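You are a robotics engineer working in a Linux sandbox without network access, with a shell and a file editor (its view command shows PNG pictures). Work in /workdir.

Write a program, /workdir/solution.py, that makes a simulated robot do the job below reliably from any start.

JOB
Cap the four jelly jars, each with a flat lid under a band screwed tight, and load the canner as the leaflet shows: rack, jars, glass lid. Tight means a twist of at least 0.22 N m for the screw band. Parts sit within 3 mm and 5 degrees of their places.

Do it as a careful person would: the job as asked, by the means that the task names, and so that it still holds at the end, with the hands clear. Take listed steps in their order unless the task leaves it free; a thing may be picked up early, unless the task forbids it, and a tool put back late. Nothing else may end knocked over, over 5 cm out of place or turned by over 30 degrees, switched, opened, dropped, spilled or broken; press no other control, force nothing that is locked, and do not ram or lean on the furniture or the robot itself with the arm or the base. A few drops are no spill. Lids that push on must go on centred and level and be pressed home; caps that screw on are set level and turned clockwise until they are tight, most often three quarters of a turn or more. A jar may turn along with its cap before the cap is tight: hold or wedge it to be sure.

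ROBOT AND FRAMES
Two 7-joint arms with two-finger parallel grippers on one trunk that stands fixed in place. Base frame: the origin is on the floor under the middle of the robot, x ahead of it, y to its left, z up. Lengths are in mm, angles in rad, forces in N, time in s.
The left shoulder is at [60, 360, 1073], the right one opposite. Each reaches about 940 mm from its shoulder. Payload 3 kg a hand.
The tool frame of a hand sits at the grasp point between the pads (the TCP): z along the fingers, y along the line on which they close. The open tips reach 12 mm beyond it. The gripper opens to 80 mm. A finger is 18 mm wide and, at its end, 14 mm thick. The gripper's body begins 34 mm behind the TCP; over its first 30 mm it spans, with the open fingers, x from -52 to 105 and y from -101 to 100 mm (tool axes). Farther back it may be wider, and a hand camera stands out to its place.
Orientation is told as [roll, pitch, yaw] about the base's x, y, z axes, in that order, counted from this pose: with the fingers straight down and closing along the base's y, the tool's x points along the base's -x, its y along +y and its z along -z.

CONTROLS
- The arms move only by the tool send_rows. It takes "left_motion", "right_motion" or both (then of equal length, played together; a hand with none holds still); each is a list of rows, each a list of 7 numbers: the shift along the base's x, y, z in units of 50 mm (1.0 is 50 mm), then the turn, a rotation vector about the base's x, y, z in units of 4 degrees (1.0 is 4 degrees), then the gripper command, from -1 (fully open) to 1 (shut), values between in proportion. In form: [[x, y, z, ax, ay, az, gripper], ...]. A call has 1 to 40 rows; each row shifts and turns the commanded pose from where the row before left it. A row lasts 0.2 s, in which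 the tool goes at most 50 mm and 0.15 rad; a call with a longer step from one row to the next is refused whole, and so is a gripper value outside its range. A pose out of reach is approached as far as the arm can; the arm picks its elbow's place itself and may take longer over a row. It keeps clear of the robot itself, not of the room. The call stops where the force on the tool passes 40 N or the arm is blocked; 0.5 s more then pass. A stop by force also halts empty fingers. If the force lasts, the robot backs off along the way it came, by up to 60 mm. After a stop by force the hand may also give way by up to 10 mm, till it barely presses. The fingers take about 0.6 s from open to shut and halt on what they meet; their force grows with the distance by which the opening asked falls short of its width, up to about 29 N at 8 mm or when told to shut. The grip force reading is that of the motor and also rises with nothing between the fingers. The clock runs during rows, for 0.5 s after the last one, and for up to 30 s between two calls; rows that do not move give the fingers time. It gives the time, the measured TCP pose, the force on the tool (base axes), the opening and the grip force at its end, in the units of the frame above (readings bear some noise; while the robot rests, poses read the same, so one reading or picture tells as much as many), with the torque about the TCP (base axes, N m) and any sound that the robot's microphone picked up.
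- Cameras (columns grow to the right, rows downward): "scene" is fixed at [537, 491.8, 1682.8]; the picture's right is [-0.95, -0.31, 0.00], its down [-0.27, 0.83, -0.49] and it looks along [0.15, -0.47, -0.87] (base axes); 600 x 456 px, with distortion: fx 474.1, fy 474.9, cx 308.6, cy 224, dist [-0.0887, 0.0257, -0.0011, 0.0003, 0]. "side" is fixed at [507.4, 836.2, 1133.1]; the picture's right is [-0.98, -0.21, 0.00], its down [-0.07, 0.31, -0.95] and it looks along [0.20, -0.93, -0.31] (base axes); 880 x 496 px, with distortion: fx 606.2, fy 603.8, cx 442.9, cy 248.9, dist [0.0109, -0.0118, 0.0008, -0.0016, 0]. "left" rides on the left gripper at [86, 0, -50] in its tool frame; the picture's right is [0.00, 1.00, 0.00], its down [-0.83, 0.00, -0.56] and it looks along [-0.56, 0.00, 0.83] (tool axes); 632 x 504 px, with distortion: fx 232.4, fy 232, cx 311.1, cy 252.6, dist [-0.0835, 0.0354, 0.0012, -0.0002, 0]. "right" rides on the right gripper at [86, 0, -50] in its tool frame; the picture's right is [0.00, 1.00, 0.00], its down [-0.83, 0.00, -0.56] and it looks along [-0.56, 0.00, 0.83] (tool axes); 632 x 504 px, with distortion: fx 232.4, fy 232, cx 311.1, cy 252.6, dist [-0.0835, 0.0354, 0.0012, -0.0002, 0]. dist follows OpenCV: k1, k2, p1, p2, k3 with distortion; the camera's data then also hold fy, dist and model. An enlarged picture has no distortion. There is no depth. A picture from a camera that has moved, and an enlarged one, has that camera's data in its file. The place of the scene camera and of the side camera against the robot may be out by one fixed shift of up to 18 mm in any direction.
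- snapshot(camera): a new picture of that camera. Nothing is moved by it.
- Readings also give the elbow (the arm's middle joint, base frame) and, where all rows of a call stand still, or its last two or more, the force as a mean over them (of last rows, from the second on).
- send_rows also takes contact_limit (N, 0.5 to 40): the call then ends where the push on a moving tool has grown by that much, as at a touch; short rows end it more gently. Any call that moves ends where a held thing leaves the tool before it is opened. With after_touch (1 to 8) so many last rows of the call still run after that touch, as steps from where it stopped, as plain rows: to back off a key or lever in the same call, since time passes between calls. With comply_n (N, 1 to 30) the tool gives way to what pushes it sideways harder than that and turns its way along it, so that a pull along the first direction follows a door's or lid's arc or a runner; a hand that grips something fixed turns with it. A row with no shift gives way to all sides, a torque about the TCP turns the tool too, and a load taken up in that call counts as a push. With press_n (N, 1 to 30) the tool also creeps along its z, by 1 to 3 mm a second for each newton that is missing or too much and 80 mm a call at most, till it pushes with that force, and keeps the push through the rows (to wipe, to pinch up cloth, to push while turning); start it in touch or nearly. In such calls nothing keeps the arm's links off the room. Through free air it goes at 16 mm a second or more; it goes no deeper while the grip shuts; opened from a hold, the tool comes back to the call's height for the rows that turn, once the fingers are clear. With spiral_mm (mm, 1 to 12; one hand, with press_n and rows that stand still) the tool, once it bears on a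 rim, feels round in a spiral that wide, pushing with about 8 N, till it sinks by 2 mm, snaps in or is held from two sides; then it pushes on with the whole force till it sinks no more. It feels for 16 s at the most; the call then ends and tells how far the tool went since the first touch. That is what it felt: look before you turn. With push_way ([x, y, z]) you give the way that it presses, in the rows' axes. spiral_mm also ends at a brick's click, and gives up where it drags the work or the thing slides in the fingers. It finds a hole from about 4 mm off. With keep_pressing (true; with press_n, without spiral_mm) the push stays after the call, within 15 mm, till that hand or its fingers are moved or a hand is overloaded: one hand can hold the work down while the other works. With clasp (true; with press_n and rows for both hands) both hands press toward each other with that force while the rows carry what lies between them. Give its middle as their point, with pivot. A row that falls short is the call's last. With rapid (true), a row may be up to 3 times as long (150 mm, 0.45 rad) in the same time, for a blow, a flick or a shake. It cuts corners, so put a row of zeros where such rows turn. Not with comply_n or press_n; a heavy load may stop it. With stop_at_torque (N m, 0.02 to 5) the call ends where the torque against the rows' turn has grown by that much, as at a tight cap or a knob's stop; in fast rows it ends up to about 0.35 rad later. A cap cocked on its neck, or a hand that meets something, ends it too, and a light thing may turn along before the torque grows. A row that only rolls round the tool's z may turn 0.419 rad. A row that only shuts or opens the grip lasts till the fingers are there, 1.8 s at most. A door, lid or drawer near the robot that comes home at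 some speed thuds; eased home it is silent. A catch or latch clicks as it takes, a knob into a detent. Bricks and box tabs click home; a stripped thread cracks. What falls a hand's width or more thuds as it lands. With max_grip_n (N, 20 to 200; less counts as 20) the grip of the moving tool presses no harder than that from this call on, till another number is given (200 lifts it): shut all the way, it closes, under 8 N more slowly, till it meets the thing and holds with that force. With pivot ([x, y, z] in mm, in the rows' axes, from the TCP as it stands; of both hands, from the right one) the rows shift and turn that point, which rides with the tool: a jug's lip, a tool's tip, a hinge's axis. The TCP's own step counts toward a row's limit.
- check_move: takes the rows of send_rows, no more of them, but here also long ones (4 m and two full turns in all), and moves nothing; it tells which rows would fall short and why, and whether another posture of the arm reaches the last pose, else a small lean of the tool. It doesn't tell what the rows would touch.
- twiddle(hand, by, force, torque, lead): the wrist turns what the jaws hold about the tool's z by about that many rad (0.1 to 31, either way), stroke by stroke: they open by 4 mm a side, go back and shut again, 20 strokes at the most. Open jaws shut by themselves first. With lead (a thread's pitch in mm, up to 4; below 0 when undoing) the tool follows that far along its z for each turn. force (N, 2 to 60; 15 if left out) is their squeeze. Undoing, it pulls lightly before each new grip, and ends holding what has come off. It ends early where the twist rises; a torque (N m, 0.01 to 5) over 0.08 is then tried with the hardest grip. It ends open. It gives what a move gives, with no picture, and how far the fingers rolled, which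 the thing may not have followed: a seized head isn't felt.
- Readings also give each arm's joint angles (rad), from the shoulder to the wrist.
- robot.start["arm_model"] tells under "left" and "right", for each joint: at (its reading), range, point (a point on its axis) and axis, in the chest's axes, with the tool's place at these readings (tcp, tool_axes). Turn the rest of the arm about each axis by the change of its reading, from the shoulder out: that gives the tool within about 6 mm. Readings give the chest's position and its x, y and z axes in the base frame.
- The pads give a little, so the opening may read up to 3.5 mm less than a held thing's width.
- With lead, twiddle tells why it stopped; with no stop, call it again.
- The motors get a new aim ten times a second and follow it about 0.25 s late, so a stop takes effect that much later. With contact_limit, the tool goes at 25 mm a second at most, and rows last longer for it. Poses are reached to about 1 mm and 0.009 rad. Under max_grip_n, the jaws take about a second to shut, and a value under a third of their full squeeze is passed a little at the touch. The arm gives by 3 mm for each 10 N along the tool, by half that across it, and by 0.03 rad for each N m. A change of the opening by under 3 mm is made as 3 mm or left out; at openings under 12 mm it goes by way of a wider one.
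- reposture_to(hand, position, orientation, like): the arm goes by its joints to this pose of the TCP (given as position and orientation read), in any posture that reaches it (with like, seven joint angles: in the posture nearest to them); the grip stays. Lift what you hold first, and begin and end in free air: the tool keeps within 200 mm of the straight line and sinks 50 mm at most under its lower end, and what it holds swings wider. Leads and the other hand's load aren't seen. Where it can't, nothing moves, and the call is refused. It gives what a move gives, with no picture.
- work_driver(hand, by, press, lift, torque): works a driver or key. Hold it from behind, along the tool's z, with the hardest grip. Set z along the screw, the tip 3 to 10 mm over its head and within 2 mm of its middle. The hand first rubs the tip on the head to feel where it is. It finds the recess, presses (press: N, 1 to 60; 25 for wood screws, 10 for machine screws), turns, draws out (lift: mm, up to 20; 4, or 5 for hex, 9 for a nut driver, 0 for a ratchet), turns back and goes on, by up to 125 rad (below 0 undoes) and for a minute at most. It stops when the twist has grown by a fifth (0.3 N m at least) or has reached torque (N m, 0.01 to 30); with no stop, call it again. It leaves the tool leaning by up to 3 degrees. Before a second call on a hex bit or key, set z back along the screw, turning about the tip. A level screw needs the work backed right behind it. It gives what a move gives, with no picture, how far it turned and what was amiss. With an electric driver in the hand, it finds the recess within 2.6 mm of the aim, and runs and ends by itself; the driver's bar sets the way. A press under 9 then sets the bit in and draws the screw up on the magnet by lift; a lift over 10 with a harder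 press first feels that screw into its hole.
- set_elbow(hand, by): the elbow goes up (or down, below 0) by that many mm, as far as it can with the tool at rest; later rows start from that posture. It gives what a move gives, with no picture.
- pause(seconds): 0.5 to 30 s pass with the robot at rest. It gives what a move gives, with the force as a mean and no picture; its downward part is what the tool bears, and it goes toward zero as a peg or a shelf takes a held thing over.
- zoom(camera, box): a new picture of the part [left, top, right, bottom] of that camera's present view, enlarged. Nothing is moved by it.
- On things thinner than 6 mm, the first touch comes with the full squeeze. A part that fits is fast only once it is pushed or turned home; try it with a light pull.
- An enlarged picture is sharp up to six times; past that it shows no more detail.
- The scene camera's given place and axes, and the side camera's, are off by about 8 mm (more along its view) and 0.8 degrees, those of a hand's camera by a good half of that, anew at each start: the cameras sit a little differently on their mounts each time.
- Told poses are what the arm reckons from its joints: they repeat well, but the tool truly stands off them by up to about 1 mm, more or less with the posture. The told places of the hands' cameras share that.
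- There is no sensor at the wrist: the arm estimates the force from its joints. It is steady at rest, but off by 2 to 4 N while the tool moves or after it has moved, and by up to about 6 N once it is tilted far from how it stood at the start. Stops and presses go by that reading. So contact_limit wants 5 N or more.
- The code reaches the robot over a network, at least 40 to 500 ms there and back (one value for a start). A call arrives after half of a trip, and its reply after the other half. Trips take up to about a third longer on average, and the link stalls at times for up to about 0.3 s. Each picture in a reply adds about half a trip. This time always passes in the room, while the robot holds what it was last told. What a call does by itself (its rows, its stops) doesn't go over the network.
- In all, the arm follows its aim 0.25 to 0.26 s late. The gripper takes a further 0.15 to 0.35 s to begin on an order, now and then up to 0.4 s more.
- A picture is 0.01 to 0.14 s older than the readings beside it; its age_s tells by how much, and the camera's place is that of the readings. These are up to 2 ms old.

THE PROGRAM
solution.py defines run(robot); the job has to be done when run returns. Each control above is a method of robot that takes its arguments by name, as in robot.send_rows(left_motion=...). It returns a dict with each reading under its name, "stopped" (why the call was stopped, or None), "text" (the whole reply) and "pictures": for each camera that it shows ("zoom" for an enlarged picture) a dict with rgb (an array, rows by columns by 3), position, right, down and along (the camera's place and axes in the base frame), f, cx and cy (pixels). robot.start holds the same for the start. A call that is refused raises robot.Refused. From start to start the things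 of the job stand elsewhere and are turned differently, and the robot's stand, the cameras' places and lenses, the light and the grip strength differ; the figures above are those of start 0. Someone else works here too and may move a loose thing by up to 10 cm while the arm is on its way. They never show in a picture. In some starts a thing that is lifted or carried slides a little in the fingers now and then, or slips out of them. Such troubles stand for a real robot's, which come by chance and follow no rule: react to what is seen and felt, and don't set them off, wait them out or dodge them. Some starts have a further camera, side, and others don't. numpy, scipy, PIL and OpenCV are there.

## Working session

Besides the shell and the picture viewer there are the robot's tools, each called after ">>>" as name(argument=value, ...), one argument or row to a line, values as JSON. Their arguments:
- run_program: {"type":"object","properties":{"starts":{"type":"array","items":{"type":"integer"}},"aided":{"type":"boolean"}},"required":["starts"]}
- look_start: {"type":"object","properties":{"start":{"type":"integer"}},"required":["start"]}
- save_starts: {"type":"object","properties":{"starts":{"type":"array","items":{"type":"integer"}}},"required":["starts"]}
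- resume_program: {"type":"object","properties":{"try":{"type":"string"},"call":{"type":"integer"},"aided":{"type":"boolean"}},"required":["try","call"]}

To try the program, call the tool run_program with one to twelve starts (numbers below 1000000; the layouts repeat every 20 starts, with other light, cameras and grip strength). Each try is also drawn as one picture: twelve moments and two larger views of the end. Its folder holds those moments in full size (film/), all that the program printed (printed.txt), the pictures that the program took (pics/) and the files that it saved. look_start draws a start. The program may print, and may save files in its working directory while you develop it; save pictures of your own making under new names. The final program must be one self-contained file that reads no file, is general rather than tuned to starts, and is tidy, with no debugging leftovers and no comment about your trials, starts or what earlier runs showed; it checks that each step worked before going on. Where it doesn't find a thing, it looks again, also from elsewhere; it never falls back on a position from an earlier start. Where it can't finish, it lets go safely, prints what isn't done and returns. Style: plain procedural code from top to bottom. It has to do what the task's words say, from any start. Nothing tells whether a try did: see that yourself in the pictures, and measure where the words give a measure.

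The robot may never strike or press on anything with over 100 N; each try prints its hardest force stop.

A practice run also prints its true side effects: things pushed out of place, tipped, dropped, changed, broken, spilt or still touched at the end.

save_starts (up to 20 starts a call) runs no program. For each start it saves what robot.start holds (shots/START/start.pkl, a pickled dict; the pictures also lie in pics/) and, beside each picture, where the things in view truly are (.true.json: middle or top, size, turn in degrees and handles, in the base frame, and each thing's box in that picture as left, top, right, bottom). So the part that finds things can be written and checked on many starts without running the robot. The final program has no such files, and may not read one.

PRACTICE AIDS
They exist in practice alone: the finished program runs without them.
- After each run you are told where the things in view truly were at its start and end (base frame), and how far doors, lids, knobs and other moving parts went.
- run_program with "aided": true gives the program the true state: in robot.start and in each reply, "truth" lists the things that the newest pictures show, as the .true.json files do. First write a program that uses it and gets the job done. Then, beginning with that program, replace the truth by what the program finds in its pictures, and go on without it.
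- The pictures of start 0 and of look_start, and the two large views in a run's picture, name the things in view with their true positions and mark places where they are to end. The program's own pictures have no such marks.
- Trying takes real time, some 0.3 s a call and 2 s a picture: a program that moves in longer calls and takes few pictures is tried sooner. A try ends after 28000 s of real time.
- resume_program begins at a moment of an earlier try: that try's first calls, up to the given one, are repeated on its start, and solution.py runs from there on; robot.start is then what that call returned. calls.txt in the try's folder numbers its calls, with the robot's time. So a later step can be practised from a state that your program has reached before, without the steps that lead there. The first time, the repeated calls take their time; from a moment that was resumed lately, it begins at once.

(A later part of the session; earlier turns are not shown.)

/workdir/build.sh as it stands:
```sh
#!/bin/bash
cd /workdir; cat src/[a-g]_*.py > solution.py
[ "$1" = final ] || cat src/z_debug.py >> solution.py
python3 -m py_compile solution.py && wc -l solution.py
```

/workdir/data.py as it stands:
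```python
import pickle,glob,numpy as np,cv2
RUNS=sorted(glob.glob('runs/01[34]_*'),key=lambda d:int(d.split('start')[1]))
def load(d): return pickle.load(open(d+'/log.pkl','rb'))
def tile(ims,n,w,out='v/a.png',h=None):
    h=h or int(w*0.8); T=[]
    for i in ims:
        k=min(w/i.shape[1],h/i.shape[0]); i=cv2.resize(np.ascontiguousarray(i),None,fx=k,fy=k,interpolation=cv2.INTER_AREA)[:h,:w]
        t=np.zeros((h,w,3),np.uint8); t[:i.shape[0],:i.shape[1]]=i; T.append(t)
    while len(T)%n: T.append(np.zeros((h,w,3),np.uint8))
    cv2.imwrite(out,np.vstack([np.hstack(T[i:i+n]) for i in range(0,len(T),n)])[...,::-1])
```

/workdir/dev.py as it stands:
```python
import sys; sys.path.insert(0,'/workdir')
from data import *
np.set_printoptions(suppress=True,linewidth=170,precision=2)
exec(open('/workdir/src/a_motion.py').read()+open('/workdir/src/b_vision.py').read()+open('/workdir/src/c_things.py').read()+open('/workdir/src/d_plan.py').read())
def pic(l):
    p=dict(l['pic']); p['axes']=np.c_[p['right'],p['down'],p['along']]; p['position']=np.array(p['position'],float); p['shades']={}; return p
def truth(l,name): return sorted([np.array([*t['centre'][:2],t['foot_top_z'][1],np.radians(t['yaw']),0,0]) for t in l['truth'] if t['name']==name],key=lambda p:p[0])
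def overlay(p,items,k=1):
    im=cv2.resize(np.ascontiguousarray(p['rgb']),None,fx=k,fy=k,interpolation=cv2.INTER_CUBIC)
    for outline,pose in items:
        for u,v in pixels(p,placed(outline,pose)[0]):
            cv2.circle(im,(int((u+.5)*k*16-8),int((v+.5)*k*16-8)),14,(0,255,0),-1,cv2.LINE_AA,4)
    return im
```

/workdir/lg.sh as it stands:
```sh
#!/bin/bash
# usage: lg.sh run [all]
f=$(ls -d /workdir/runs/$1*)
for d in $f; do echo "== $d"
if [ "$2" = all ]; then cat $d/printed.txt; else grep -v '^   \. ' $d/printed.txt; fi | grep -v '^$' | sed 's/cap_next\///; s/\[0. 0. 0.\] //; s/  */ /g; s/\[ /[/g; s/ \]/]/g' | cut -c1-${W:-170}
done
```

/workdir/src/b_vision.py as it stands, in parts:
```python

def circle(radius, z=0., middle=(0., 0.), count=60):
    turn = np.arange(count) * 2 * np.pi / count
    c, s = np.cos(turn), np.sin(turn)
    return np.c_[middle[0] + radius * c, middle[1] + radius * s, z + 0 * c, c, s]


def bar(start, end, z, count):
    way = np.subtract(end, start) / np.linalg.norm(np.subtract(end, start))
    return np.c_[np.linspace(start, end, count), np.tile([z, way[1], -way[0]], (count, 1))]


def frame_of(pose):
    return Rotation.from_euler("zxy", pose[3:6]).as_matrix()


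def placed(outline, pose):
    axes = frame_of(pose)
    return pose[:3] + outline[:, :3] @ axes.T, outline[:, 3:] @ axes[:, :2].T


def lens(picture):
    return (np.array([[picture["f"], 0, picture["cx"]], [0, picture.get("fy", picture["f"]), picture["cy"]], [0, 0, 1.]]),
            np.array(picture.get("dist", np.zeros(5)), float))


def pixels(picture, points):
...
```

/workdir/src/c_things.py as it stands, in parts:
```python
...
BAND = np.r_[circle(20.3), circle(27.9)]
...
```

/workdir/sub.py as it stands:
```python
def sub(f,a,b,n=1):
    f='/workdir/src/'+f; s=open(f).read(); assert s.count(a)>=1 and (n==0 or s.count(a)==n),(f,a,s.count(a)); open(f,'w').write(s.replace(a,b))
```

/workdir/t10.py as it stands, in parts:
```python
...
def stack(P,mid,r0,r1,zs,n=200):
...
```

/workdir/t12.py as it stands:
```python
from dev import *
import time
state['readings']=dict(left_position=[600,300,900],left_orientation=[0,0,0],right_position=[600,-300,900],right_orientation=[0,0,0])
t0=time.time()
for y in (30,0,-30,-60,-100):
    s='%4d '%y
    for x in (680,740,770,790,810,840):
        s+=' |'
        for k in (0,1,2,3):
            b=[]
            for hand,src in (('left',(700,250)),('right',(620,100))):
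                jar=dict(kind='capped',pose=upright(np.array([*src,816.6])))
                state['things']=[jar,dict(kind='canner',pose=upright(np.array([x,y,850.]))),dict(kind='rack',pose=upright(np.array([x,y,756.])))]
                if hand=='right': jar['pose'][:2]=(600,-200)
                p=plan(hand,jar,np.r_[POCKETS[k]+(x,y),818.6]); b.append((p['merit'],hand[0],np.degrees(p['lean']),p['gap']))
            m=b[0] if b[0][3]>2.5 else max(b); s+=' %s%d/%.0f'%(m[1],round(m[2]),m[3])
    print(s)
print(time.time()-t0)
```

```bash
cd /workdir; ./lg.sh 019 all | sed -n '/FIT 27/,/ 77 t/p' | cut -c1-150
```

```text
FIT 27 lay_lid/locate jar [619.37 171.75 812.65] d[1.23 0.57 2.65] s0.92 | [619.0, 172.0] 814.0 y-92.0 t0
 . 28 t62 lay_lid/carry/pick/locate/view/travel/go/move l [642.4 183.7 878.3] y-1.290 l-0.002 w80.0 F[-1.0, -0.3, -0.5] M0.07
FIT 29 lay_lid/carry/pick/locate lid [621.73 254.73 765.26] d[0.19 0.25 -0.74] s1.00 | [621.0, 255.0] 766.0 y-92.0 t0
PLAN left lid {'merit': 4.0, 'gap': 4.0, 'grip': 8.3, 'lean': 0.0, 'yaw': -0.87}
 . 30 t64 lay_lid/carry/pick/take_hold/travel/go/move l [620.8 255.1 877.6] y-0.869 l0.005 w58.0 F[-0.9, -0.7, -0.1] M0.12
 . 31 t66 lay_lid/carry/pick/take_hold/move l [622.2 253.4 813.] y-0.871 l-0.006 w58.0 F[-0.4, 1.6, 0.7] M0.01
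FIT 32 lay_lid/carry/pick/take_hold/still_there lid [620.86 255.63 765.87] d[-0.87 0.9 0.61] s0.92 | [621.0, 255.0] 766.0 y-92.0 t0
 . 33 t69 lay_lid/carry/pick/take_hold/lower/move l [621.7 255.2 785.8] y-0.871 l0.003 w58.0 F[-1.2, -0.4, 1.0] M0.0
 . 34 t70 lay_lid/carry/pick/take_hold/lower/move l [621.6 255.5 777.6] y-0.871 l0.003 w58.0 F[-0.3, -0.3, 0.9] M0.0
 . 35 t72 lay_lid/carry/pick/take_hold/lower/move l [621. 254.6 773.8] y-0.871 l-0.007 w58.0 F[0.3, 0.9, 0.8] M-0.08
 . 36 t74 lay_lid/carry/pick/take_hold/shut/set_opening l [622. 254.1 774.] y-0.871 l-0.007 w47.3 F[-0.4, 0.6, -0.5] M-0.08
 . 37 t75 lay_lid/carry/pick/shift/move l [621.3 253.9 788.5] y-0.871 l-0.003 w47.3 F[-1.6, 0.7, -1.9] M0.01
 . 38 t77 lay_lid/carry/put/travel/go/move l [621.7 254. 878.6] y-0.871 l-0.003 w47.3 F[-1.0, -0.1, -0.3] M0.02
 . 39 t78 lay_lid/carry/put/travel/go/move l [619.3 171.6 877.7] y-0.869 l-0.005 w47.3 F[-1.8, 0.3, 0.0] M0.07
 . 40 t80 lay_lid/carry/put/go/move l [618.8 172.3 858.8] y-0.867 l-0.002 w47.3 F[-0.8, -0.2, 1.5] M-0.02
FIT 41 lay_lid/carry/put/held_pose lid [618.5 173.28 850.35] [0.17 -1.24 -1.46] d[-0.3 0.98 -0.15] s0.93 | [618.0, 173.0] 851.0 y-91.0 t1
FIT 42 lay_lid/carry/put/still_there jar [619.45 171.64 813.26] d[0.08 -0.11 0.61] s0.77 | [619.0, 172.0] 814.0 y-92.0 t0
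 . 43 t83 lay_lid/carry/put/lower/move l [620. 170.7 835.8] y-0.869 l0.028 w47.3 F[-0.8, -0.9, 0.2] M0.13
 . 44 t84 lay_lid/carry/put/lower/move l [620.1 171.5 827.] y-0.869 l0.028 w47.3 F[-0.4, -0.2, 0.8] M0.14
 . 45 t86 lay_lid/carry/put/lower/move l [620. 171.3 825.9] y-0.869 l0.038 w47.3 F[0.1, 0.5, 6.2] M0.02
 . 46 t88 lay_lid/carry/put/let_go/set_opening l [620. 171.1 825.9] y-0.869 l0.035 w58.3 F[-0.9, 0.6, 0.2] M-0.01
 . 47 t89 lay_lid/carry/put/let_go/shift/move l [619.6 172. 848.3] y-0.869 l0.035 w58.3 F[-0.1, -0.9, -0.7] M-0.04
 . 48 t91 lay_lid/locate/view/travel/go/move l [619.9 171.4 878.3] y-0.869 l0.035 w58.3 F[-0.7, 1.3, -1.0] M0.05
 . 49 t92 lay_lid/locate/view/travel/go/move l [666.5 114.8 883.4] y-0.869 l0.000 w58.3 F[-1.8, 0.8, -0.2] M0.09
FIT 50 lay_lid/locate lidded [620.15 171.8 814.18] d[0.79 0.05 0.03] s1.00 | [620.0, 172.0] 815.0 y-92.0 t0
 . 51 t94 lay_band/locate/view/travel/go/move l [667.8 115.5 884.5] y-0.869 l0.002 w58.3 F[-0.7, 0.6, -1.1] M0.08
FIT 52 lay_band/locate lidded [620.21 171.83 814.4] d[0.06 0.03 0.22] s1.00 | [620.0, 172.0] 815.0 y-92.0 t0
 . 53 t97 lay_band/carry/pick/locate/view/travel/go/move l [752.3 279.5 877.9] y-0.878 l-0.000 w58.3 F[-1.1, -0.5, 0.2] M0.13
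FIT 54 lay_band/carry/pick/locate band [704. 335.37 766.84] d[-0.84 -0.71 -1.16] s1.00 | [704.0, 336.0] 768.0 y-92.0 t0
PLAN left band {'merit': 4.0, 'gap': 4.0, 'grip': 2.0, 'lean': 0.0, 'yaw': -0.94}
 . 55 t99 lay_band/carry/pick/take_hold/travel/go/move l [704.9 335.5 878.2] y-0.938 l0.000 w63.3 F[-0.5, -0.6, -0.1] M-0.02
 . 56 t101 lay_band/carry/pick/take_hold/move l [703.7 335.5 808.9] y-0.938 l0.000 w63.3 F[-0.6, -0.7, 1.2] M0.01
FIT 57 lay_band/carry/pick/take_hold/still_there band [704.03 335.35 768.14] d[0.03 -0.02 1.3] s0.97 | [704.0, 336.0] 768.0 y-92.0 t0
 . 58 t104 lay_band/carry/pick/take_hold/lower/move l [703.5 335.1 780.6] y-0.938 l0.000 w63.3 F[-1.2, -0.1, 0.2] M0.07
 . 59 t105 lay_band/carry/pick/take_hold/lower/move l [703.6 335.2 773.2] y-0.938 l0.000 w63.3 F[0.1, 0.0, 2.2] M0.12
 . 60 t106 lay_band/carry/pick/take_hold/lower/move l [704.7 336. 768.3] y-0.946 l0.000 w63.3 F[-0.4, -0.4, 0.8] M0.05
 . 61 t108 lay_band/carry/pick/take_hold/shut/set_opening l [704.6 336. 768.3] y-0.946 l0.000 w54.5 F[-0.4, -0.4, 0.8] M0.04
 . 62 t110 lay_band/carry/pick/shift/move l [704. 336.2 783.4] y-0.946 l0.000 w54.5 F[-0.9, 0.5, -1.7] M0.02
 . 63 t112 lay_band/carry/put/travel/go/move l [703.9 335.5 881.5] y-0.946 l0.000 w54.5 F[-0.5, -0.5, -0.6] M-0.07
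 . 64 t114 lay_band/carry/put/travel/go/move l [620.1 172.1 882.4] y-0.937 l-0.000 w54.5 F[-0.3, 0.9, -0.2] M-0.07
 . 65 t115 lay_band/carry/put/go/move l [620.1 171.4 859.7] y-0.937 l-0.000 w54.5 F[-1.7, -0.1, -1.4] M0.15
FIT 66 lay_band/carry/put/held_pose band [620.56 171.89 859.31] [0.17 0.05 -0.13] d[0.46 0.49 1.61] s0.94 | [620.0, 172.0] 860.0 y-91.0 t0
FIT 67 lay_band/carry/put/still_there lidded [620.25 172.11 814.52] d[0.04 0.28 0.12] s0.68 | [620.0, 172.0] 815.0 y-92.0 t0
 . 68 t119 lay_band/carry/put/lower/move l [620.2 172.6 833.] y-0.946 l-0.000 w54.5 F[-1.0, -0.2, 0.7] M0.11
 . 69 t120 lay_band/carry/put/lower/move l [620.2 171.5 827.5] y-0.939 l-0.002 w54.5 F[-3.7, 0.4, 4.2] M0.0
 . 70 t122 lay_band/carry/put/lower/move l [620.6 170.8 824.5] y-0.939 l-0.002 w54.1 F[-1.4, 0.4, -3.0] M0.04 NOTE stopped in row 4 (left hand): the f
 . 71 t124 lay_band/carry/put/let_go/set_opening l [620.8 170.9 825.8] y-0.939 l-0.000 w63.3 F[0.1, 1.1, -0.5] M0.0
 . 72 t125 lay_band/carry/put/let_go/shift/move l [620.9 170.5 850.3] y-0.939 l-0.000 w63.3 F[-1.2, -1.1, -2.4] M-0.11
 . 73 t127 run_down/locate/view/travel/go/move l [621. 171. 877.9] y-0.939 l0.002 w63.3 F[-1.5, 0.0, -0.8] M-0.08
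 . 74 t128 run_down/locate/view/travel/go/move l [663.6 111.7 892.5] y-0.939 l-0.002 w63.3 F[-1.4, 0.2, -0.1] M0.08
FIT 75 run_down/locate capped [622.93 170.1 822.08] d[2.72 -1.73 -0.12] s1.00 | [623.0, 170.0] 823.0 y-89.0 t0
 . 76 t133 run_down/take_hold/travel/go/move l [624.2 171.4 877.5] y1.428 l-0.000 w63.3 F[0.5, 0.1, -1.0] M0.02
 . 77 t135 run_down/take_hold/move l [623. 170. 866.1] y1.426 l0.000 w63.3 F[-0.6, -0.9, 0.2] M-0.01
```

```bash
cd /workdir; python3 t12.py; python3 - <<'EOF'
import json,glob
for s in range(20):
    T={}
    for f in glob.glob(f'shots/{s}/pics/*.true.json'):
        t=json.load(open(f)); t=t['things'] if isinstance(t,dict) else t
        for x in t: T.setdefault(x['name'],{})[tuple(x['centre'])]=x
    print(s,*[f"{n.split()[-1]} {list(T[n])[0][:2]} {list(T[n].values())[0]['yaw']:.0f}" for n in ('enamel canner','jar rack','glass canner lid','canning tray') if n in T],'jars',[(int(c[0]),int(c[1])) for c in sorted(T['grape jelly jar'])][::3])
EOF
```

```text
  30  | l0/4 l0/4 l0/4 l0/4 | l0/4 l-6/4 l0/4 l0/4 | l-6/4 l-14/3 l0/4 l0/4 | l-12/4 l20/0 l0/4 l0/4 | l18/-0 r24/-1 l0/4 l-4/4 | r0/-99 r0/-99 l-2/4 r-8/4
   0  | l0/4 l0/4 l0/4 l0/4 | l0/4 l-10/4 l0/4 l0/4 | l-10/4 r-10/4 l0/4 l0/4 | l16/1 r-18/0 l0/4 l-4/4 | l24/0 r24/-0 l0/4 r0/4 | r0/-99 r0/-99 l-4/4 r-4/4
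 -30  | l0/4 l0/4 l0/4 l0/4 | l-4/4 l-14/3 l0/4 l0/4 | r-14/3 r-6/4 l0/4 l-2/4 | r20/0 r12/4 l0/4 r0/4 | l24/-1 r-18/1 l0/4 r0/4 | r0/-99 r0/-99 l-8/4 r-2/4
 -60  | l0/4 l-4/4 l0/4 l0/4 | l10/4 r0/4 l0/4 l0/4 | r-10/4 r-2/4 l0/4 r0/4 | r-14/3 r-8/4 l0/4 r0/4 | r22/0 r-14/2 l-4/4 r0/4 | r0/-99 r22/-1 l-12/4 r0/4
-100  | l0/4 l-10/4 l0/4 l0/4 | r0/4 r0/4 l0/4 r0/4 | r-4/4 r0/4 l0/4 r0/4 | r-10/4 r-4/4 l-4/4 r0/4 | r-16/2 r-12/4 l-10/4 r0/4 | r0/-99 r-18/-1 r-4/4 r0/4
43.57667398452759
0 canner (697.0, -32.0) 3 rack (650.0, -278.0) -89 lid (840.0, -400.0) -90 tray (741.0, 251.0) -92 jars [(619, 172), (859, 165)]
1 canner (685.0, -30.0) 0 rack (665.0, -250.0) -90 lid (840.0, -400.0) -90 jars [(615, 159), (855, 168)]
2 canner (771.0, 14.0) 2 rack (646.0, -258.0) -93 lid (840.0, -400.0) -90 tray (736.0, 266.0) -91 jars [(614, 186), (854, 181)]
3 canner (725.0, -18.0) -3 rack (648.0, -267.0) -91 lid (840.0, -400.0) -90 tray (736.0, 252.0) -85 jars [(625, 158), (864, 181)]
4 canner (732.0, -36.0) 0 rack (648.0, -265.0) -87 lid (840.0, -400.0) -90 tray (746.0, 254.0) -95 jars [(618, 183), (857, 160)]
5 canner (694.0, -24.0) 1 rack (653.0, -265.0) -96 lid (840.0, -400.0) -90 tray (736.0, 240.0) -91 jars [(615, 159), (855, 155)]
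6 canner (720.0, -33.0) 2 rack (657.0, -260.0) -91 lid (840.0, -400.0) -90 tray (739.0, 231.0) -89 jars [(620, 147), (860, 150)]
7 canner (734.0, 3.0) -3 rack (657.0, -250.0) -92 lid (844.0, -398.0) -89 tray (752.0, 257.0) -90 jars [(632, 174), (872, 175)]
8 canner (763.0, -15.0) -2 rack (656.0, -275.0) -88 lid (840.0, -400.0) -90 tray (739.0, 245.0) -91 jars [(618, 164), (858, 159)]
9 canner (727.0, -24.0) 0 rack (650.0, -252.0) -86 lid (840.0, -400.0) -90 tray (737.0, 258.0) -92 jars [(614, 180), (854, 171)]
10 canner (737.0, -25.0) -6 rack (650.0, -257.0) -92 lid (840.0, -400.0) -90 tray (732.0, 249.0) -92 jars [(609, 170), (849, 162)]
11 canner (705.0, -20.0) -3 rack (659.0, -263.0) -89 lid (840.0, -400.0) -90 tray (739.0, 267.0) -88 jars [(623, 179), (862, 188)]
12 canner (745.0, -24.0) -3 rack (654.0, -251.0) -84 lid (843.0, -402.0) -89 tray (745.0, 271.0) -95 jars [(618, 199), (857, 177)]
13 canner (773.0, -20.0) 4 rack (654.0, -271.0) -88 lid (840.0, -400.0) -90 tray (740.0, 254.0) -88 jars [(623, 167), (863, 175)]
14 canner (730.0, -26.0) -2 rack (649.0, -273.0) -92 lid (840.0, -400.0) -90 jars [(610, 204), (850, 192)]
15 canner (747.0, -26.0) 0 rack (646.0, -274.0) -94 lid (840.0, -400.0) -90 tray (732.0, 246.0) -92 jars [(610, 166), (850, 160)]
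16 canner (730.0, -24.0) 3 rack (652.0, -254.0) -91 lid (840.0, -400.0) -90 jars [(621, 165), (860, 150)]
17 canner (740.0, -31.0) -1 rack (645.0, -277.0) -90 lid (840.0, -400.0) -90 tray (749.0, 248.0) -92 jars [(625, 170), (865, 160)]
18 canner (739.0, -26.0) -1 rack (646.0, -244.0) -91 lid (840.0, -400.0) -90 tray (748.0, 264.0) -89 jars [(629, 178), (869, 183)]
19 canner (732.0, -26.0) 0 rack (654.0, -248.0) -93 lid (840.0, -400.0) -90 tray (751.0, 235.0) -90 jars [(631, 151), (871, 152)]
```

```bash
cd /workdir; ls runs/019_start0/pics/*.png | tail -12; python3 - <<'EOF'
import cv2,glob
from data import tile
f=sorted(glob.glob('runs/019_start0/pics/*zoom.png'))
ims=[cv2.imread(x)[...,::-1] for x in (f[-8],f[-7],f[-2],f[-1])]
tile(ims,2,560)
EOF
```

```text
runs/019_start0/pics/126_zoom.png
runs/019_start0/pics/135_zoom.png
runs/019_start0/pics/154_zoom.png
runs/019_start0/pics/163_zoom.png
runs/019_start0/pics/165_zoom.png
runs/019_start0/pics/168_zoom.png
runs/019_start0/pics/178_zoom.png
runs/019_start0/pics/179_zoom.png
runs/019_start0/pics/188_zoom.png
runs/019_start0/pics/190_zoom.png
runs/019_start0/pics/192_zoom.png
runs/019_start0/pics/196_zoom.png
```

View /workdir/v/a.png

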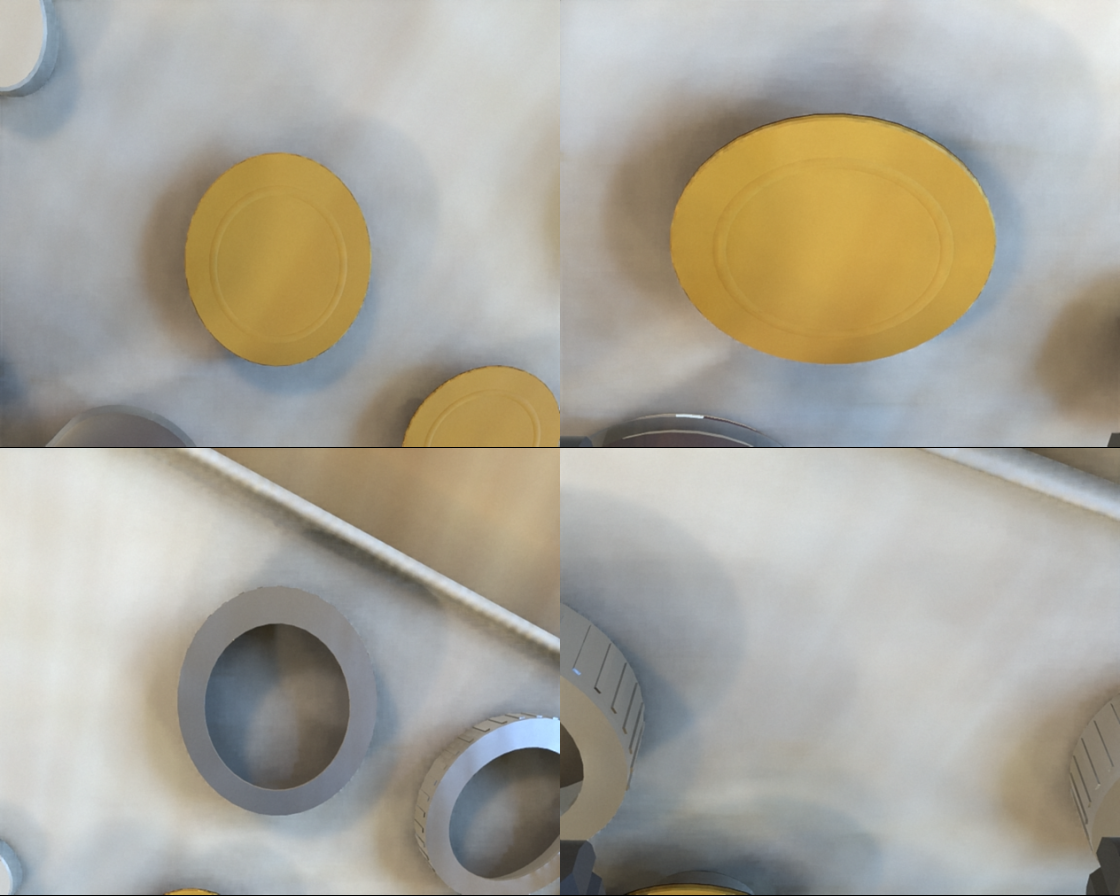

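```bash
cd /workdir; cat > t14.py <<'EOF'
from dev import *
import json
def logpics(run):
    L=[l for l in load(run) if 'pose' in l]
    J={}
    for f in glob.glob(run+'/pics/*_zoom.json'):
        j=json.load(open(f)); J[f]=j
    for l in L:
        p=l['pic']
        f=[f for f,j in J.items() if abs(j['f']-p['f'])<1e-2 and abs(j['cx']-p['cx'])<1e-2 and np.linalg.norm(np.array(j['position'])-p['position'])<15]
        f=min(f,key=lambda f:abs(int(f.split('/')[-1].split('_')[0])/1.2-l['n']))
        p['rgb']=cv2.imread(f[:-5]+'.png')[...,::-1].copy(); p['shades']={}; l['file']=f
    return L
if __name__=='__main__':
    L=[l for l in logpics('runs/019_start0') if l['kind']=='capped' and 'held' in l['where']]
    ims=[]
    for l in L:
        print(l['file'],l['pose'])
        ims+=[l['pic']['rgb'],overlay(l['pic'],[(np.r_[BAND,circle(27.9,-14),circle(28,-62.6),circle(25.5,-58)],l['pose']*[1,1,1,1,0,0])])]
    tile(ims,2,632)
EOF
python3 t14.py; cat runs/019_start0/pics/135_zoom.json | head -c 700
```

```text
runs/019_start0/pics/135_zoom.json [651.8  249.45 981.39   2.56  -0.01   0.01]
runs/019_start0/pics/154_zoom.json [624.49 169.27 851.31   2.52   0.     0.  ]
{"position": [597.6, 317.8, 1030.9], "right": [0.7811, 0.6245, -0.0047], "down": [0.5175, -0.643, 0.5646], "along": [0.3496, -0.4434, -0.8253], "f": 404.0, "cx": 300.7, "cy": 98.4, "age_s": 0.024}
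```

View /workdir/v/a.png

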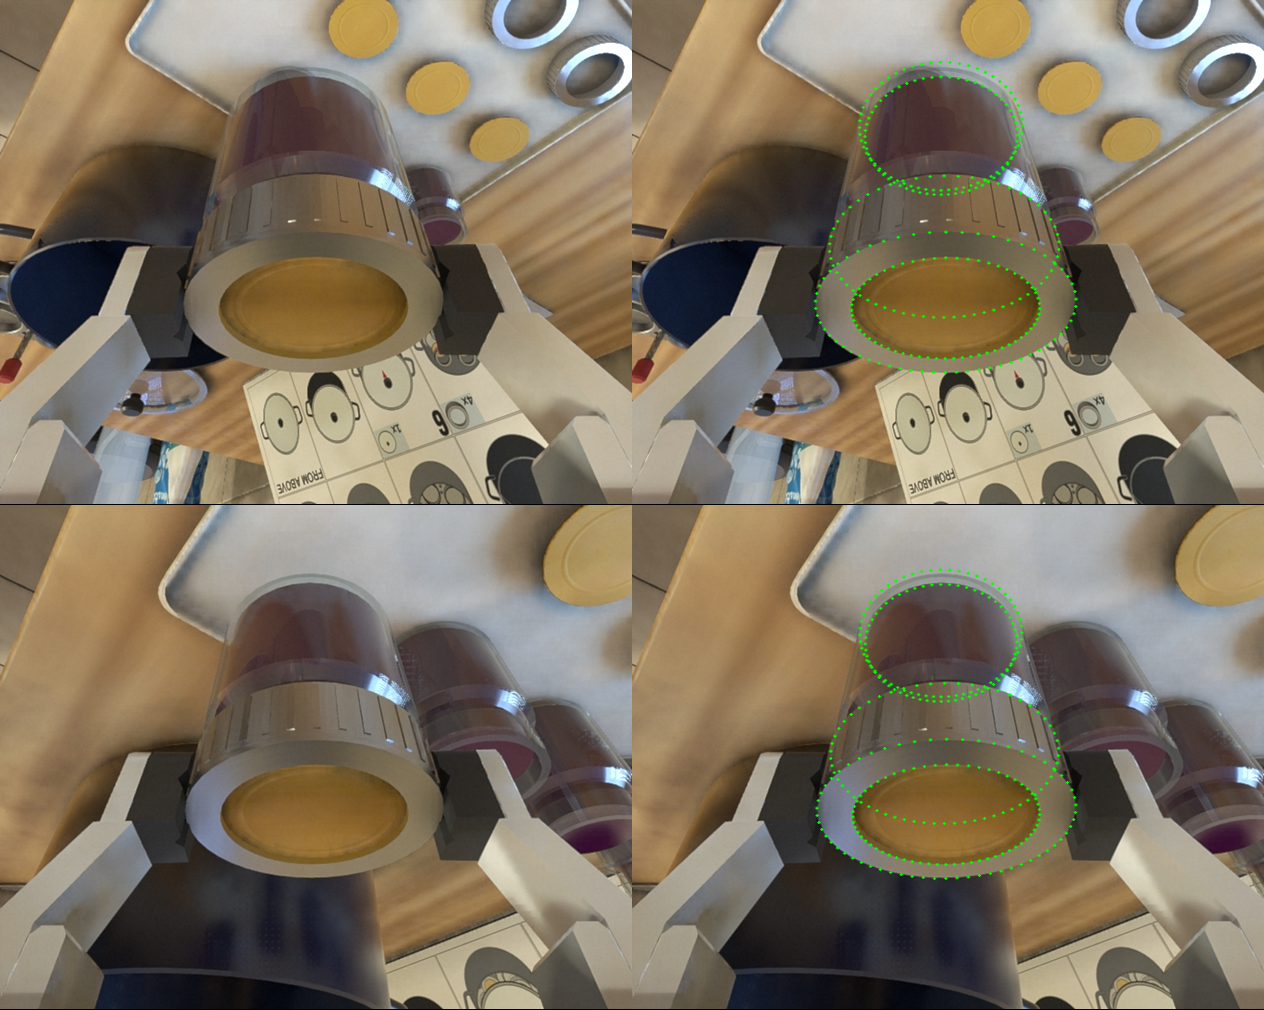

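```bash
cd /workdir; cat > t15.py <<'EOF'
from dev import *
ims=[]
for s in (0,3,7,12,13,19):
    st=pickle.load(open(f'shots/{s}/start.pkl','rb')); p=dict(st['pictures']['scene']); p['axes']=np.c_[p['right'],p['down'],p['along']]; p['position']=np.array(p['position'],float)
    x,y=np.meshgrid(np.arange(1250,450,-2.),np.arange(600,-600,-2.),indexing='ij')
    at=pixels(p,np.stack([x,y,750+0*x],-1)).astype(np.float32)
    im=cv2.remap(np.ascontiguousarray(p['rgb']),at[...,0],at[...,1],cv2.INTER_LINEAR)
    for X in (900,1000,1100): cv2.line(im,(0,(1250-X)//2),(599,(1250-X)//2),(0,255,0),1)
    for Y in (-200,0,200): cv2.line(im,((600-Y)//2,0),((600-Y)//2,399),(0,255,255),1)
    ims.append(im)
tile(ims,2,600,h=400)
EOF
python3 t15.py
```

```text
(no output)
```

View /workdir/v/a.png

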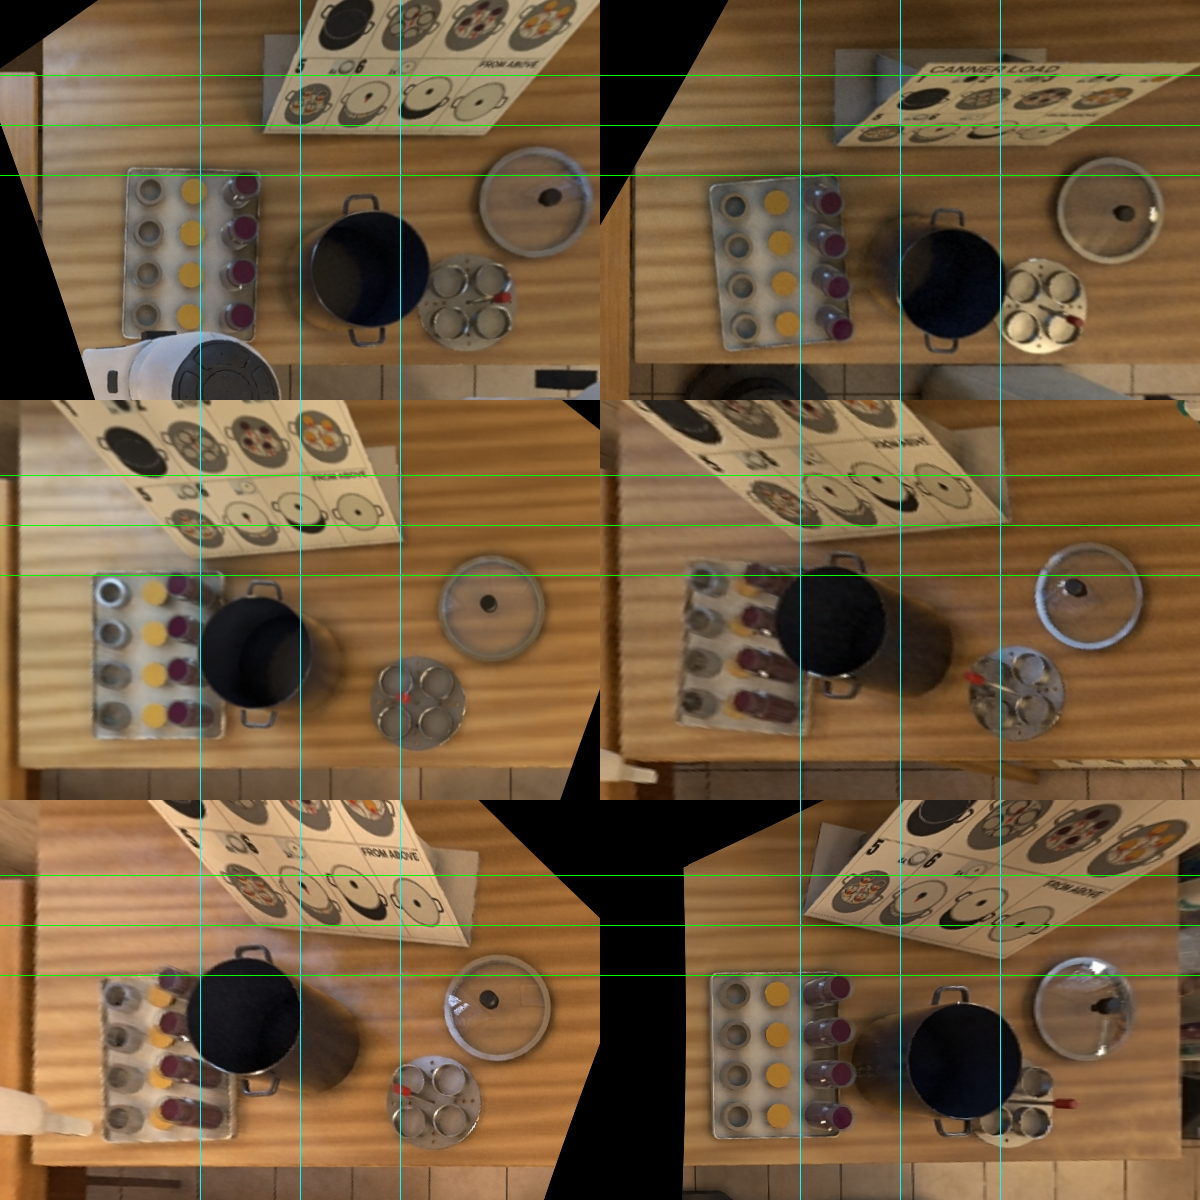

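```bash
cd /workdir; cat > t15.py <<'EOF'
from dev import *
def P(s,c='scene'):
    st=pickle.load(open(f'shots/{s}/start.pkl','rb')); p=dict(st['pictures'][c]); p['axes']=np.c_[p['right'],p['down'],p['along']]; p['position']=np.array(p['position'],float); return p
p=P(0)
def ray(u,v):
    m,d=lens(p); x=cv2.undistortPoints(np.array([[[u,v]]],float),m,d)[0,0]; return p['axes']@np.r_[x,1]
r=ray(180,221); b=p['position']+r*(750-p['position'][2])/r[2]; print(b)
r=ray(75,160); print(p['position']+r*(b[1]-p['position'][1])/r[1])
ims=[]
for s in range(20):
    p=P(s)
    x,y=np.meshgrid(np.arange(1090,820,-2.5),np.arange(500,-500,-2.5),indexing='ij')
    at=pixels(p,np.stack([x,y,750+0*x],-1)).astype(np.float32)
    im=cv2.remap(np.ascontiguousarray(p['rgb']),at[...,0],at[...,1],cv2.INTER_LINEAR)
    for X in (930,): cv2.line(im,(0,int((1090-X)/2.5)),(599,int((1090-X)/2.5)),(0,255,0),1)
    ims.append(im)
tile(ims,3,400,h=108)
EOF
python3 t15.py
```

```text
[983.11  70.95 750.  ]
[1195.25   70.95  894.57]
```

View /workdir/v/a.png

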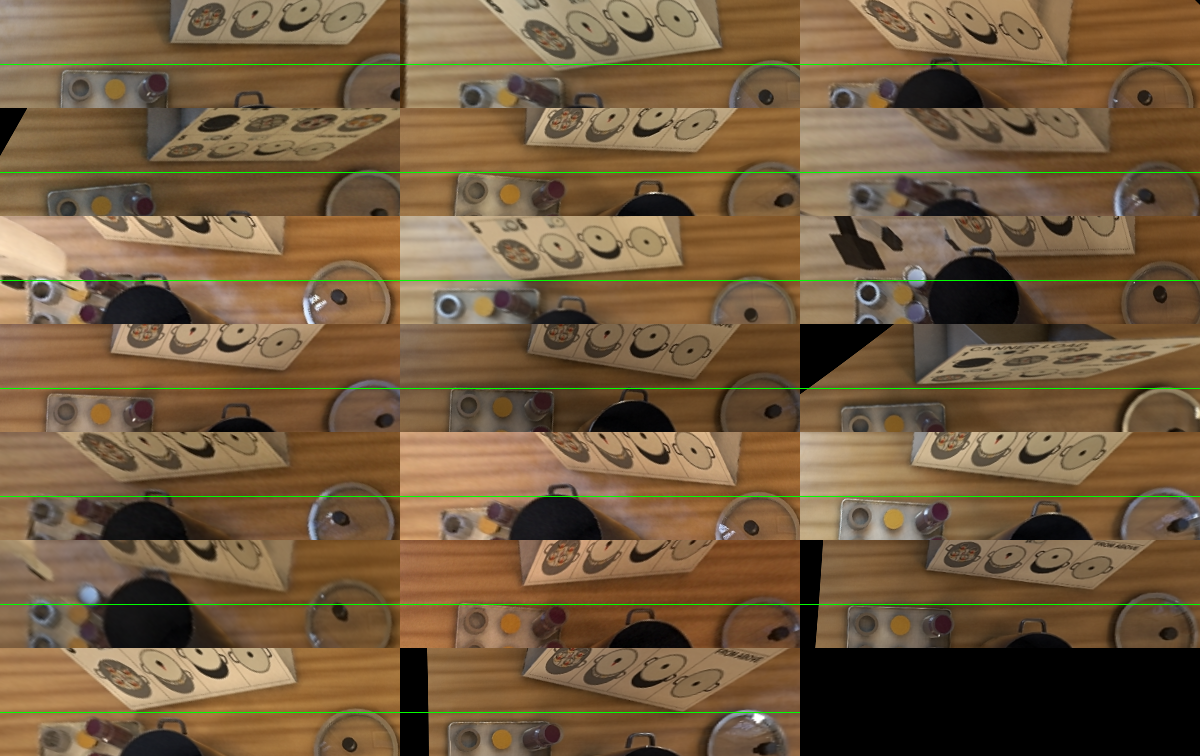

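```bash
cd /workdir; cp -r src src_v1; cat > src/a_motion.py <<'EOF'
"""Caps four jelly jars, then loads the canner: rack, jars, glass lid.

Things are found by fitting their outlines to the pictures of the hand cameras.
A pose is [x, y, z, yaw, tilt about x, tilt about y] in the base frame, in mm and rad.
A hand's posture is its place, its yaw, and its lean about the line on which the fingers close.
"""
import cv2
import numpy as np
from scipy.optimize import least_squares
from scipy.spatial.transform import Rotation

# ---------------------------------------------------------------- moving the arms

SHOULDER = {"left": np.array([60., 360., 1073.]), "right": np.array([60., -360., 1073.])}
WRIST_RANGE = {"left": (-3.45, 1.85), "right": (-1.85, 3.45)}
PARK = {"left": np.array([520., 400., 1020.]), "right": np.array([520., -350., 1020.])}
FINGERS_DOWN = np.diag([-1., 1., -1.])
UP = np.array([0., 0., 1.])
CAMERA_PLACE = np.array([86., 0., -50.])
CAMERA_AXES = np.array([[0, 1, 0], [-0.827, 0, -0.562], [-0.562, 0, 0.827]]).T
state = {}


class Setback(Exception):
    """A step did not work; the robot has to look again before it goes on."""


def call(control, **arguments):
    reply = getattr(state["robot"], control)(**arguments)
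    state["readings"].update(reply)
    return reply


def reading(hand, name):
    return np.array(state["readings"][f"{hand}_{name}"], float)


def heading(yaw):
    return np.array([np.cos(yaw), np.sin(yaw), 0.])


def tool_axes(yaw, lean):
    return Rotation.from_euler("xyz", [0, -lean, yaw]).as_matrix() @ FINGERS_DOWN


def bearing(hand, place):
    way = place[:2] - SHOULDER[hand][:2]
    return np.arctan2(way[1], way[0])


def tool(hand):
    axes = Rotation.from_euler("xyz", reading(hand, "orientation")).as_matrix() @ FINGERS_DOWN
    return reading(hand, "position"), axes


def posture(hand):
    """The place, yaw and lean that the hand is aimed at."""
    place, axes = state["aim"][hand]
    middle = bearing(hand, place) + np.mean(WRIST_RANGE[hand])
    yaw = middle + (np.arctan2(-axes[0, 1], axes[1, 1]) - middle + np.pi) % (2 * np.pi) - np.pi
    return place, yaw, np.arctan2(axes[:, 2] @ heading(yaw), -axes[2, 2])


def spare_reach(hand, place, yaw, lean):
    """How much farther the arm could stretch, in mm."""
    fingers = np.sin(lean) * heading(yaw) - np.cos(lean) * UP
    way = place - 207 * fingers - SHOULDER[hand]
    along = way @ fingers
    return 710 - np.hypot(np.linalg.norm(way - along * fingers) - 88, along)


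def correct_aim(hand, fully):
    """Draws the reckoned aim toward the measured pose; only partly where the gap is mere scatter."""
    (place, axes), (measured, measured_axes) = state["aim"][hand], tool(hand)
    spin = Rotation.from_matrix(measured_axes @ axes.T).as_rotvec()
    share = 1. if fully or np.linalg.norm(measured - place) > 2.5 or np.linalg.norm(spin) > 0.03 else 0.3
    state["aim"][hand] = place + share * (measured - place), Rotation.from_rotvec(share * spin).as_matrix() @ axes


def move(hand, place=None, yaw=None, lean=None, step=30., turn=0.13, pressing=False, **options):
    """Moves straight to a posture, bending inward where the line leaves the reach. False if it was stopped."""
    start, yaw0, lean0 = posture(hand)
    place = start if place is None else np.array(place, float)
    yaw, lean = yaw0 if yaw is None else yaw, lean0 if lean is None else lean
    count = int(np.ceil(max(1, np.linalg.norm(place - start) / step, np.hypot(yaw - yaw0, lean - lean0) / turn)))
    grip = 1 - state["opening"][hand] / 40
    (here, axes), rows = state["aim"][hand], []
    for share in np.arange(1, count + 1) / count:
        there, angles = start + share * (place - start), (yaw0 + share * (yaw - yaw0), lean0 + share * (lean - lean0))
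        there = there + min(0., spare_reach(hand, there, *angles) + 4) * heading(bearing(hand, there))
        spin = Rotation.from_matrix(tool_axes(*angles) @ axes.T).as_rotvec(degrees=True)
        rows.append([*((there - here) / 50).tolist(), *(spin / 4).tolist(), grip])
        here, axes = there, tool_axes(*angles)
    rows.append([0.] * 6 + [grip])
    for first in range(0, len(rows), 40):
        if call("send_rows", **{hand + "_motion": rows[first:first + 40]}, **options)["stopped"]:
            correct_aim(hand, True)
            return False
    state["aim"][hand] = here, axes
    if not pressing:
        correct_aim(hand, False)
    return True


def go(hand, place, yaw=None, lean=None, **options):
    """A move through free air that has to arrive."""
    for _ in range(3):
        if not move(hand, place, yaw, lean, **options):
            raise Setback(f"the {hand} arm was stopped on its way")
        if np.linalg.norm(place - reading(hand, "position")) < 3:
            return
    raise Setback(f"the {hand} arm fell short of its goal")


def set_opening(hand, opening, force=200):
    state["opening"][hand] = opening
    call("send_rows", **{hand + "_motion": [[0.] * 6 + [1 - opening / 40]]}, max_grip_n=force)
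EOF
python3 - <<'EOF'
from sub import sub
s=open('src/b_vision.py').read()
s=s.replace('\n\ndef circle(radius','\n\n# ---------------------------------------------------------------- fitting outlines to pictures\n\ndef circle(radius',1)
def doc(s,name,text):
    i=s.index('def '+name+'('); j=s.index(':\n',i)+2
    return s[:j]+'    """'+text+'"""\n'+s[j:]
for n,t in dict(circle="An outline: each row is a point and the level normal of the edge there.",
    mounted="The picture with its camera's place and axes corrected for how it sits on its mount.",
    sample="The log colours that the picture shows at these points of the room.",
    edge_field="The edges that the picture shows on a plane, as complex numbers of twice their direction.",
    score_maps="How well the outline fits at each yaw and at each cell around the middle.",
    matches="The best poses on a grid around the guess, with their scores.",
    edge_rays="Sight lines to the nearest clear edge beside each point, and which of them were found.",
    refine="Fits the free values of a pose to the edges; also gives the share of the outline that lies on one.",
    sight_lines="The direction, in the camera's axes, of each round mark of a flat pattern.",
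    solve_mount="The camera's shift and turn that make the sight lines to each mark meet, and how far they still miss.").items():
    s=doc(s,n,t)
open('src/b_vision.py','w').write(s)
EOF
cat > src/c_things.py <<'EOF'


# ---------------------------------------------------------------- the things of the job

POCKETS = np.array([[40., 40.], [40., -40.], [-40., 40.], [-40., -40.]])
HOLES = np.array([radius * heading(k * np.pi / 2)[:2] for k in range(4) for radius in (45, 62, 79)])
BAND = np.r_[circle(20.3), circle(27.9)]
HANDLES = np.vstack([bar((s * x, -16), (s * x, 16), -18, 8) for s in (-1, 1) for x in (128.5, 136.3)]
                    + [bar((s * 108, t * y), (s * 122, t * (y - 1)), -18, 4) for s in (-1, 1) for t in (-1, 1) for y in (22.5, 30)])

# A thing's pose is the middle of its main outline. sides: edges that show only toward the camera.
# tints: (radius, z, colour). solids: upright tubes (x, inner radius, outer radius, top).
# level: the usual height of the pose; depth: how far the thing reaches below it.
# grip: the height of the TCP over the pose; width and opening: of the fingers on it and around it.
KINDS = {
    "lid": dict(outline=circle(24.3), tints=[(21.5, 0, "gold")], solids=[(0, 0, 24.3, 0)],
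                level=766, depth=3, grip=8.3, width=48.5, opening=58),
    "band": dict(outline=BAND, sides=circle(27.9, -14), tints=[(24, 0, "grey")], solids=[(0, 0, 28, 0)],
                 level=768, depth=14, grip=2., width=55.7, opening=63),
    "jar": dict(outline=np.r_[circle(21.3), circle(24.4), circle(21.3, -6.5, count=30)], sides=circle(25.5, -55.4),
                tints=[(9, -6.5, "red")], solids=[(0, 0, 28, 0)], level=814, depth=60, grip=1., width=49., opening=62),
    "lidded": dict(outline=circle(24.3), sides=circle(25.5, -56.9), tints=[(22.3, 0, "gold")], solids=[(0, 0, 28, 0)],
                   level=815.5, depth=61.5, grip=1., width=49., opening=62),
    "capped": dict(outline=BAND, sides=np.r_[circle(27.9, -14), circle(25.5, -58)], tints=[(24, 0, "grey"), (12, -1, "gold")],
                   solids=[(0, 0, 28, 0)], level=819, depth=62.6, grip=0., width=55.7, opening=63),
    "tray": dict(outline=np.vstack([bar((-145, y), (145, y), 0, 24) for y in (-127.5, -124.7, 124.7, 127.5)]
                                   + [bar((x, -107), (x, 107), 0, 18) for x in (-165, -162.2, 162.2, 165)]),
                 tints=[], solids=[(x, 0, 18, 2.5) for x in (-120, -40, 40, 120)], level=760.5, depth=10.5),
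    "rack": dict(outline=np.vstack([circle(93.6)] + [circle(3.9, 0, hole, 8) for hole in HOLES]
                                   + [circle(30.2, 11, pocket, 14) for pocket in POCKETS]),
                 tints=[], solids=[(0, 0, 94, 12), (0, 0, 9, 82)], level=752, depth=2, grip=76., width=18., opening=44),
    "canner": dict(outline=np.r_[circle(101.7, count=80), circle(98.7, count=80), HANDLES], tints=[],
                   solids=[(0, 98.7, 102, 0), (120, 0, 18, -13), (-120, 0, 18, -13)], level=850, depth=100),
    "glass": dict(outline=np.r_[circle(104.8, count=90), circle(93.7, count=50), circle(15.9, 30, count=30)], tints=[],
                  solids=[(0, 0, 105, 10), (0, 0, 16, 34)], level=759, depth=9, grip=30., width=32., opening=60),
}
JARS = ("jar", "lidded", "capped")
TRAY_GOODS = ("lid", "band") + JARS
ANGULAR = ("tray", "rack", "canner")


def things(*kinds):
    return [thing for thing in state["things"] if thing["kind"] in kinds]


def is_held(thing):
    return any(thing is held for held in state["held"].values())


def size_of(kind):
    return np.hypot(*KINDS[kind]["outline"][:, :2].T).max()


def apart(one, other):
    return np.linalg.norm(one[:2] - other[:2])


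def upright(place, yaw=0.):
    return np.r_[place[:3], yaw, 0., 0.]


def solids(skip=None):
    """What stands in the room, as upright tubes: x, y, inner radius, outer radius, top."""
    found = [(*(thing["pose"][:2] + out * heading(thing["pose"][3])[:2]), inner, outer, thing["pose"][2] + top)
             for thing in state["things"] if thing is not skip and not is_held(thing)
             for out, inner, outer, top in KINDS[thing["kind"]]["solids"]]
    return np.array(found, float).reshape(-1, 5)


def ground(place):
    """The height of the tray's floor, or of the table beside the tray."""
    tray = things("tray")[0]["pose"]
    x, y, _ = abs((place[:3] - tray[:3]) @ frame_of(tray))
    return tray[2] - (6.5 if x < 165 and y < 127.5 else 10.5)


def seat(thing):
    """The pose in which the rack or the glass lid belongs."""
    canner = things("canner")[0]["pose"]
    if thing["kind"] == "glass":
        return upright(canner[:3] + 2 * UP)
    quarters = np.round((thing["pose"][3] - canner[3]) / (np.pi / 2))
    return upright(canner[:3] - 94 * UP, canner[3] + quarters * np.pi / 2)


def pockets():
    """The poses in which the capped jars belong."""
    spots = np.c_[POCKETS, np.tile([KINDS["capped"]["depth"], 0, 0], (4, 1))]
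    return [upright(spot) for spot in placed(spots, things("rack")[0]["pose"])[0]]


def in_canner(pose):
    return any(apart(pose, canner["pose"]) < 95 for canner in things("canner"))


def photograph(hand, place, radius):
    """An enlarged picture of what lies within the radius around the place."""
    here, axes = tool(hand)
    camera = dict(state["robot"].start["pictures"][hand], position=here + axes @ CAMERA_PLACE, axes=axes @ CAMERA_AXES)
    corners = pixels(mounted(camera, state["mount"][hand]), place[:3] + np.r_[circle(radius, -8), circle(radius, 8)][:, :3])
    size = np.array(camera["rgb"].shape[1::-1])
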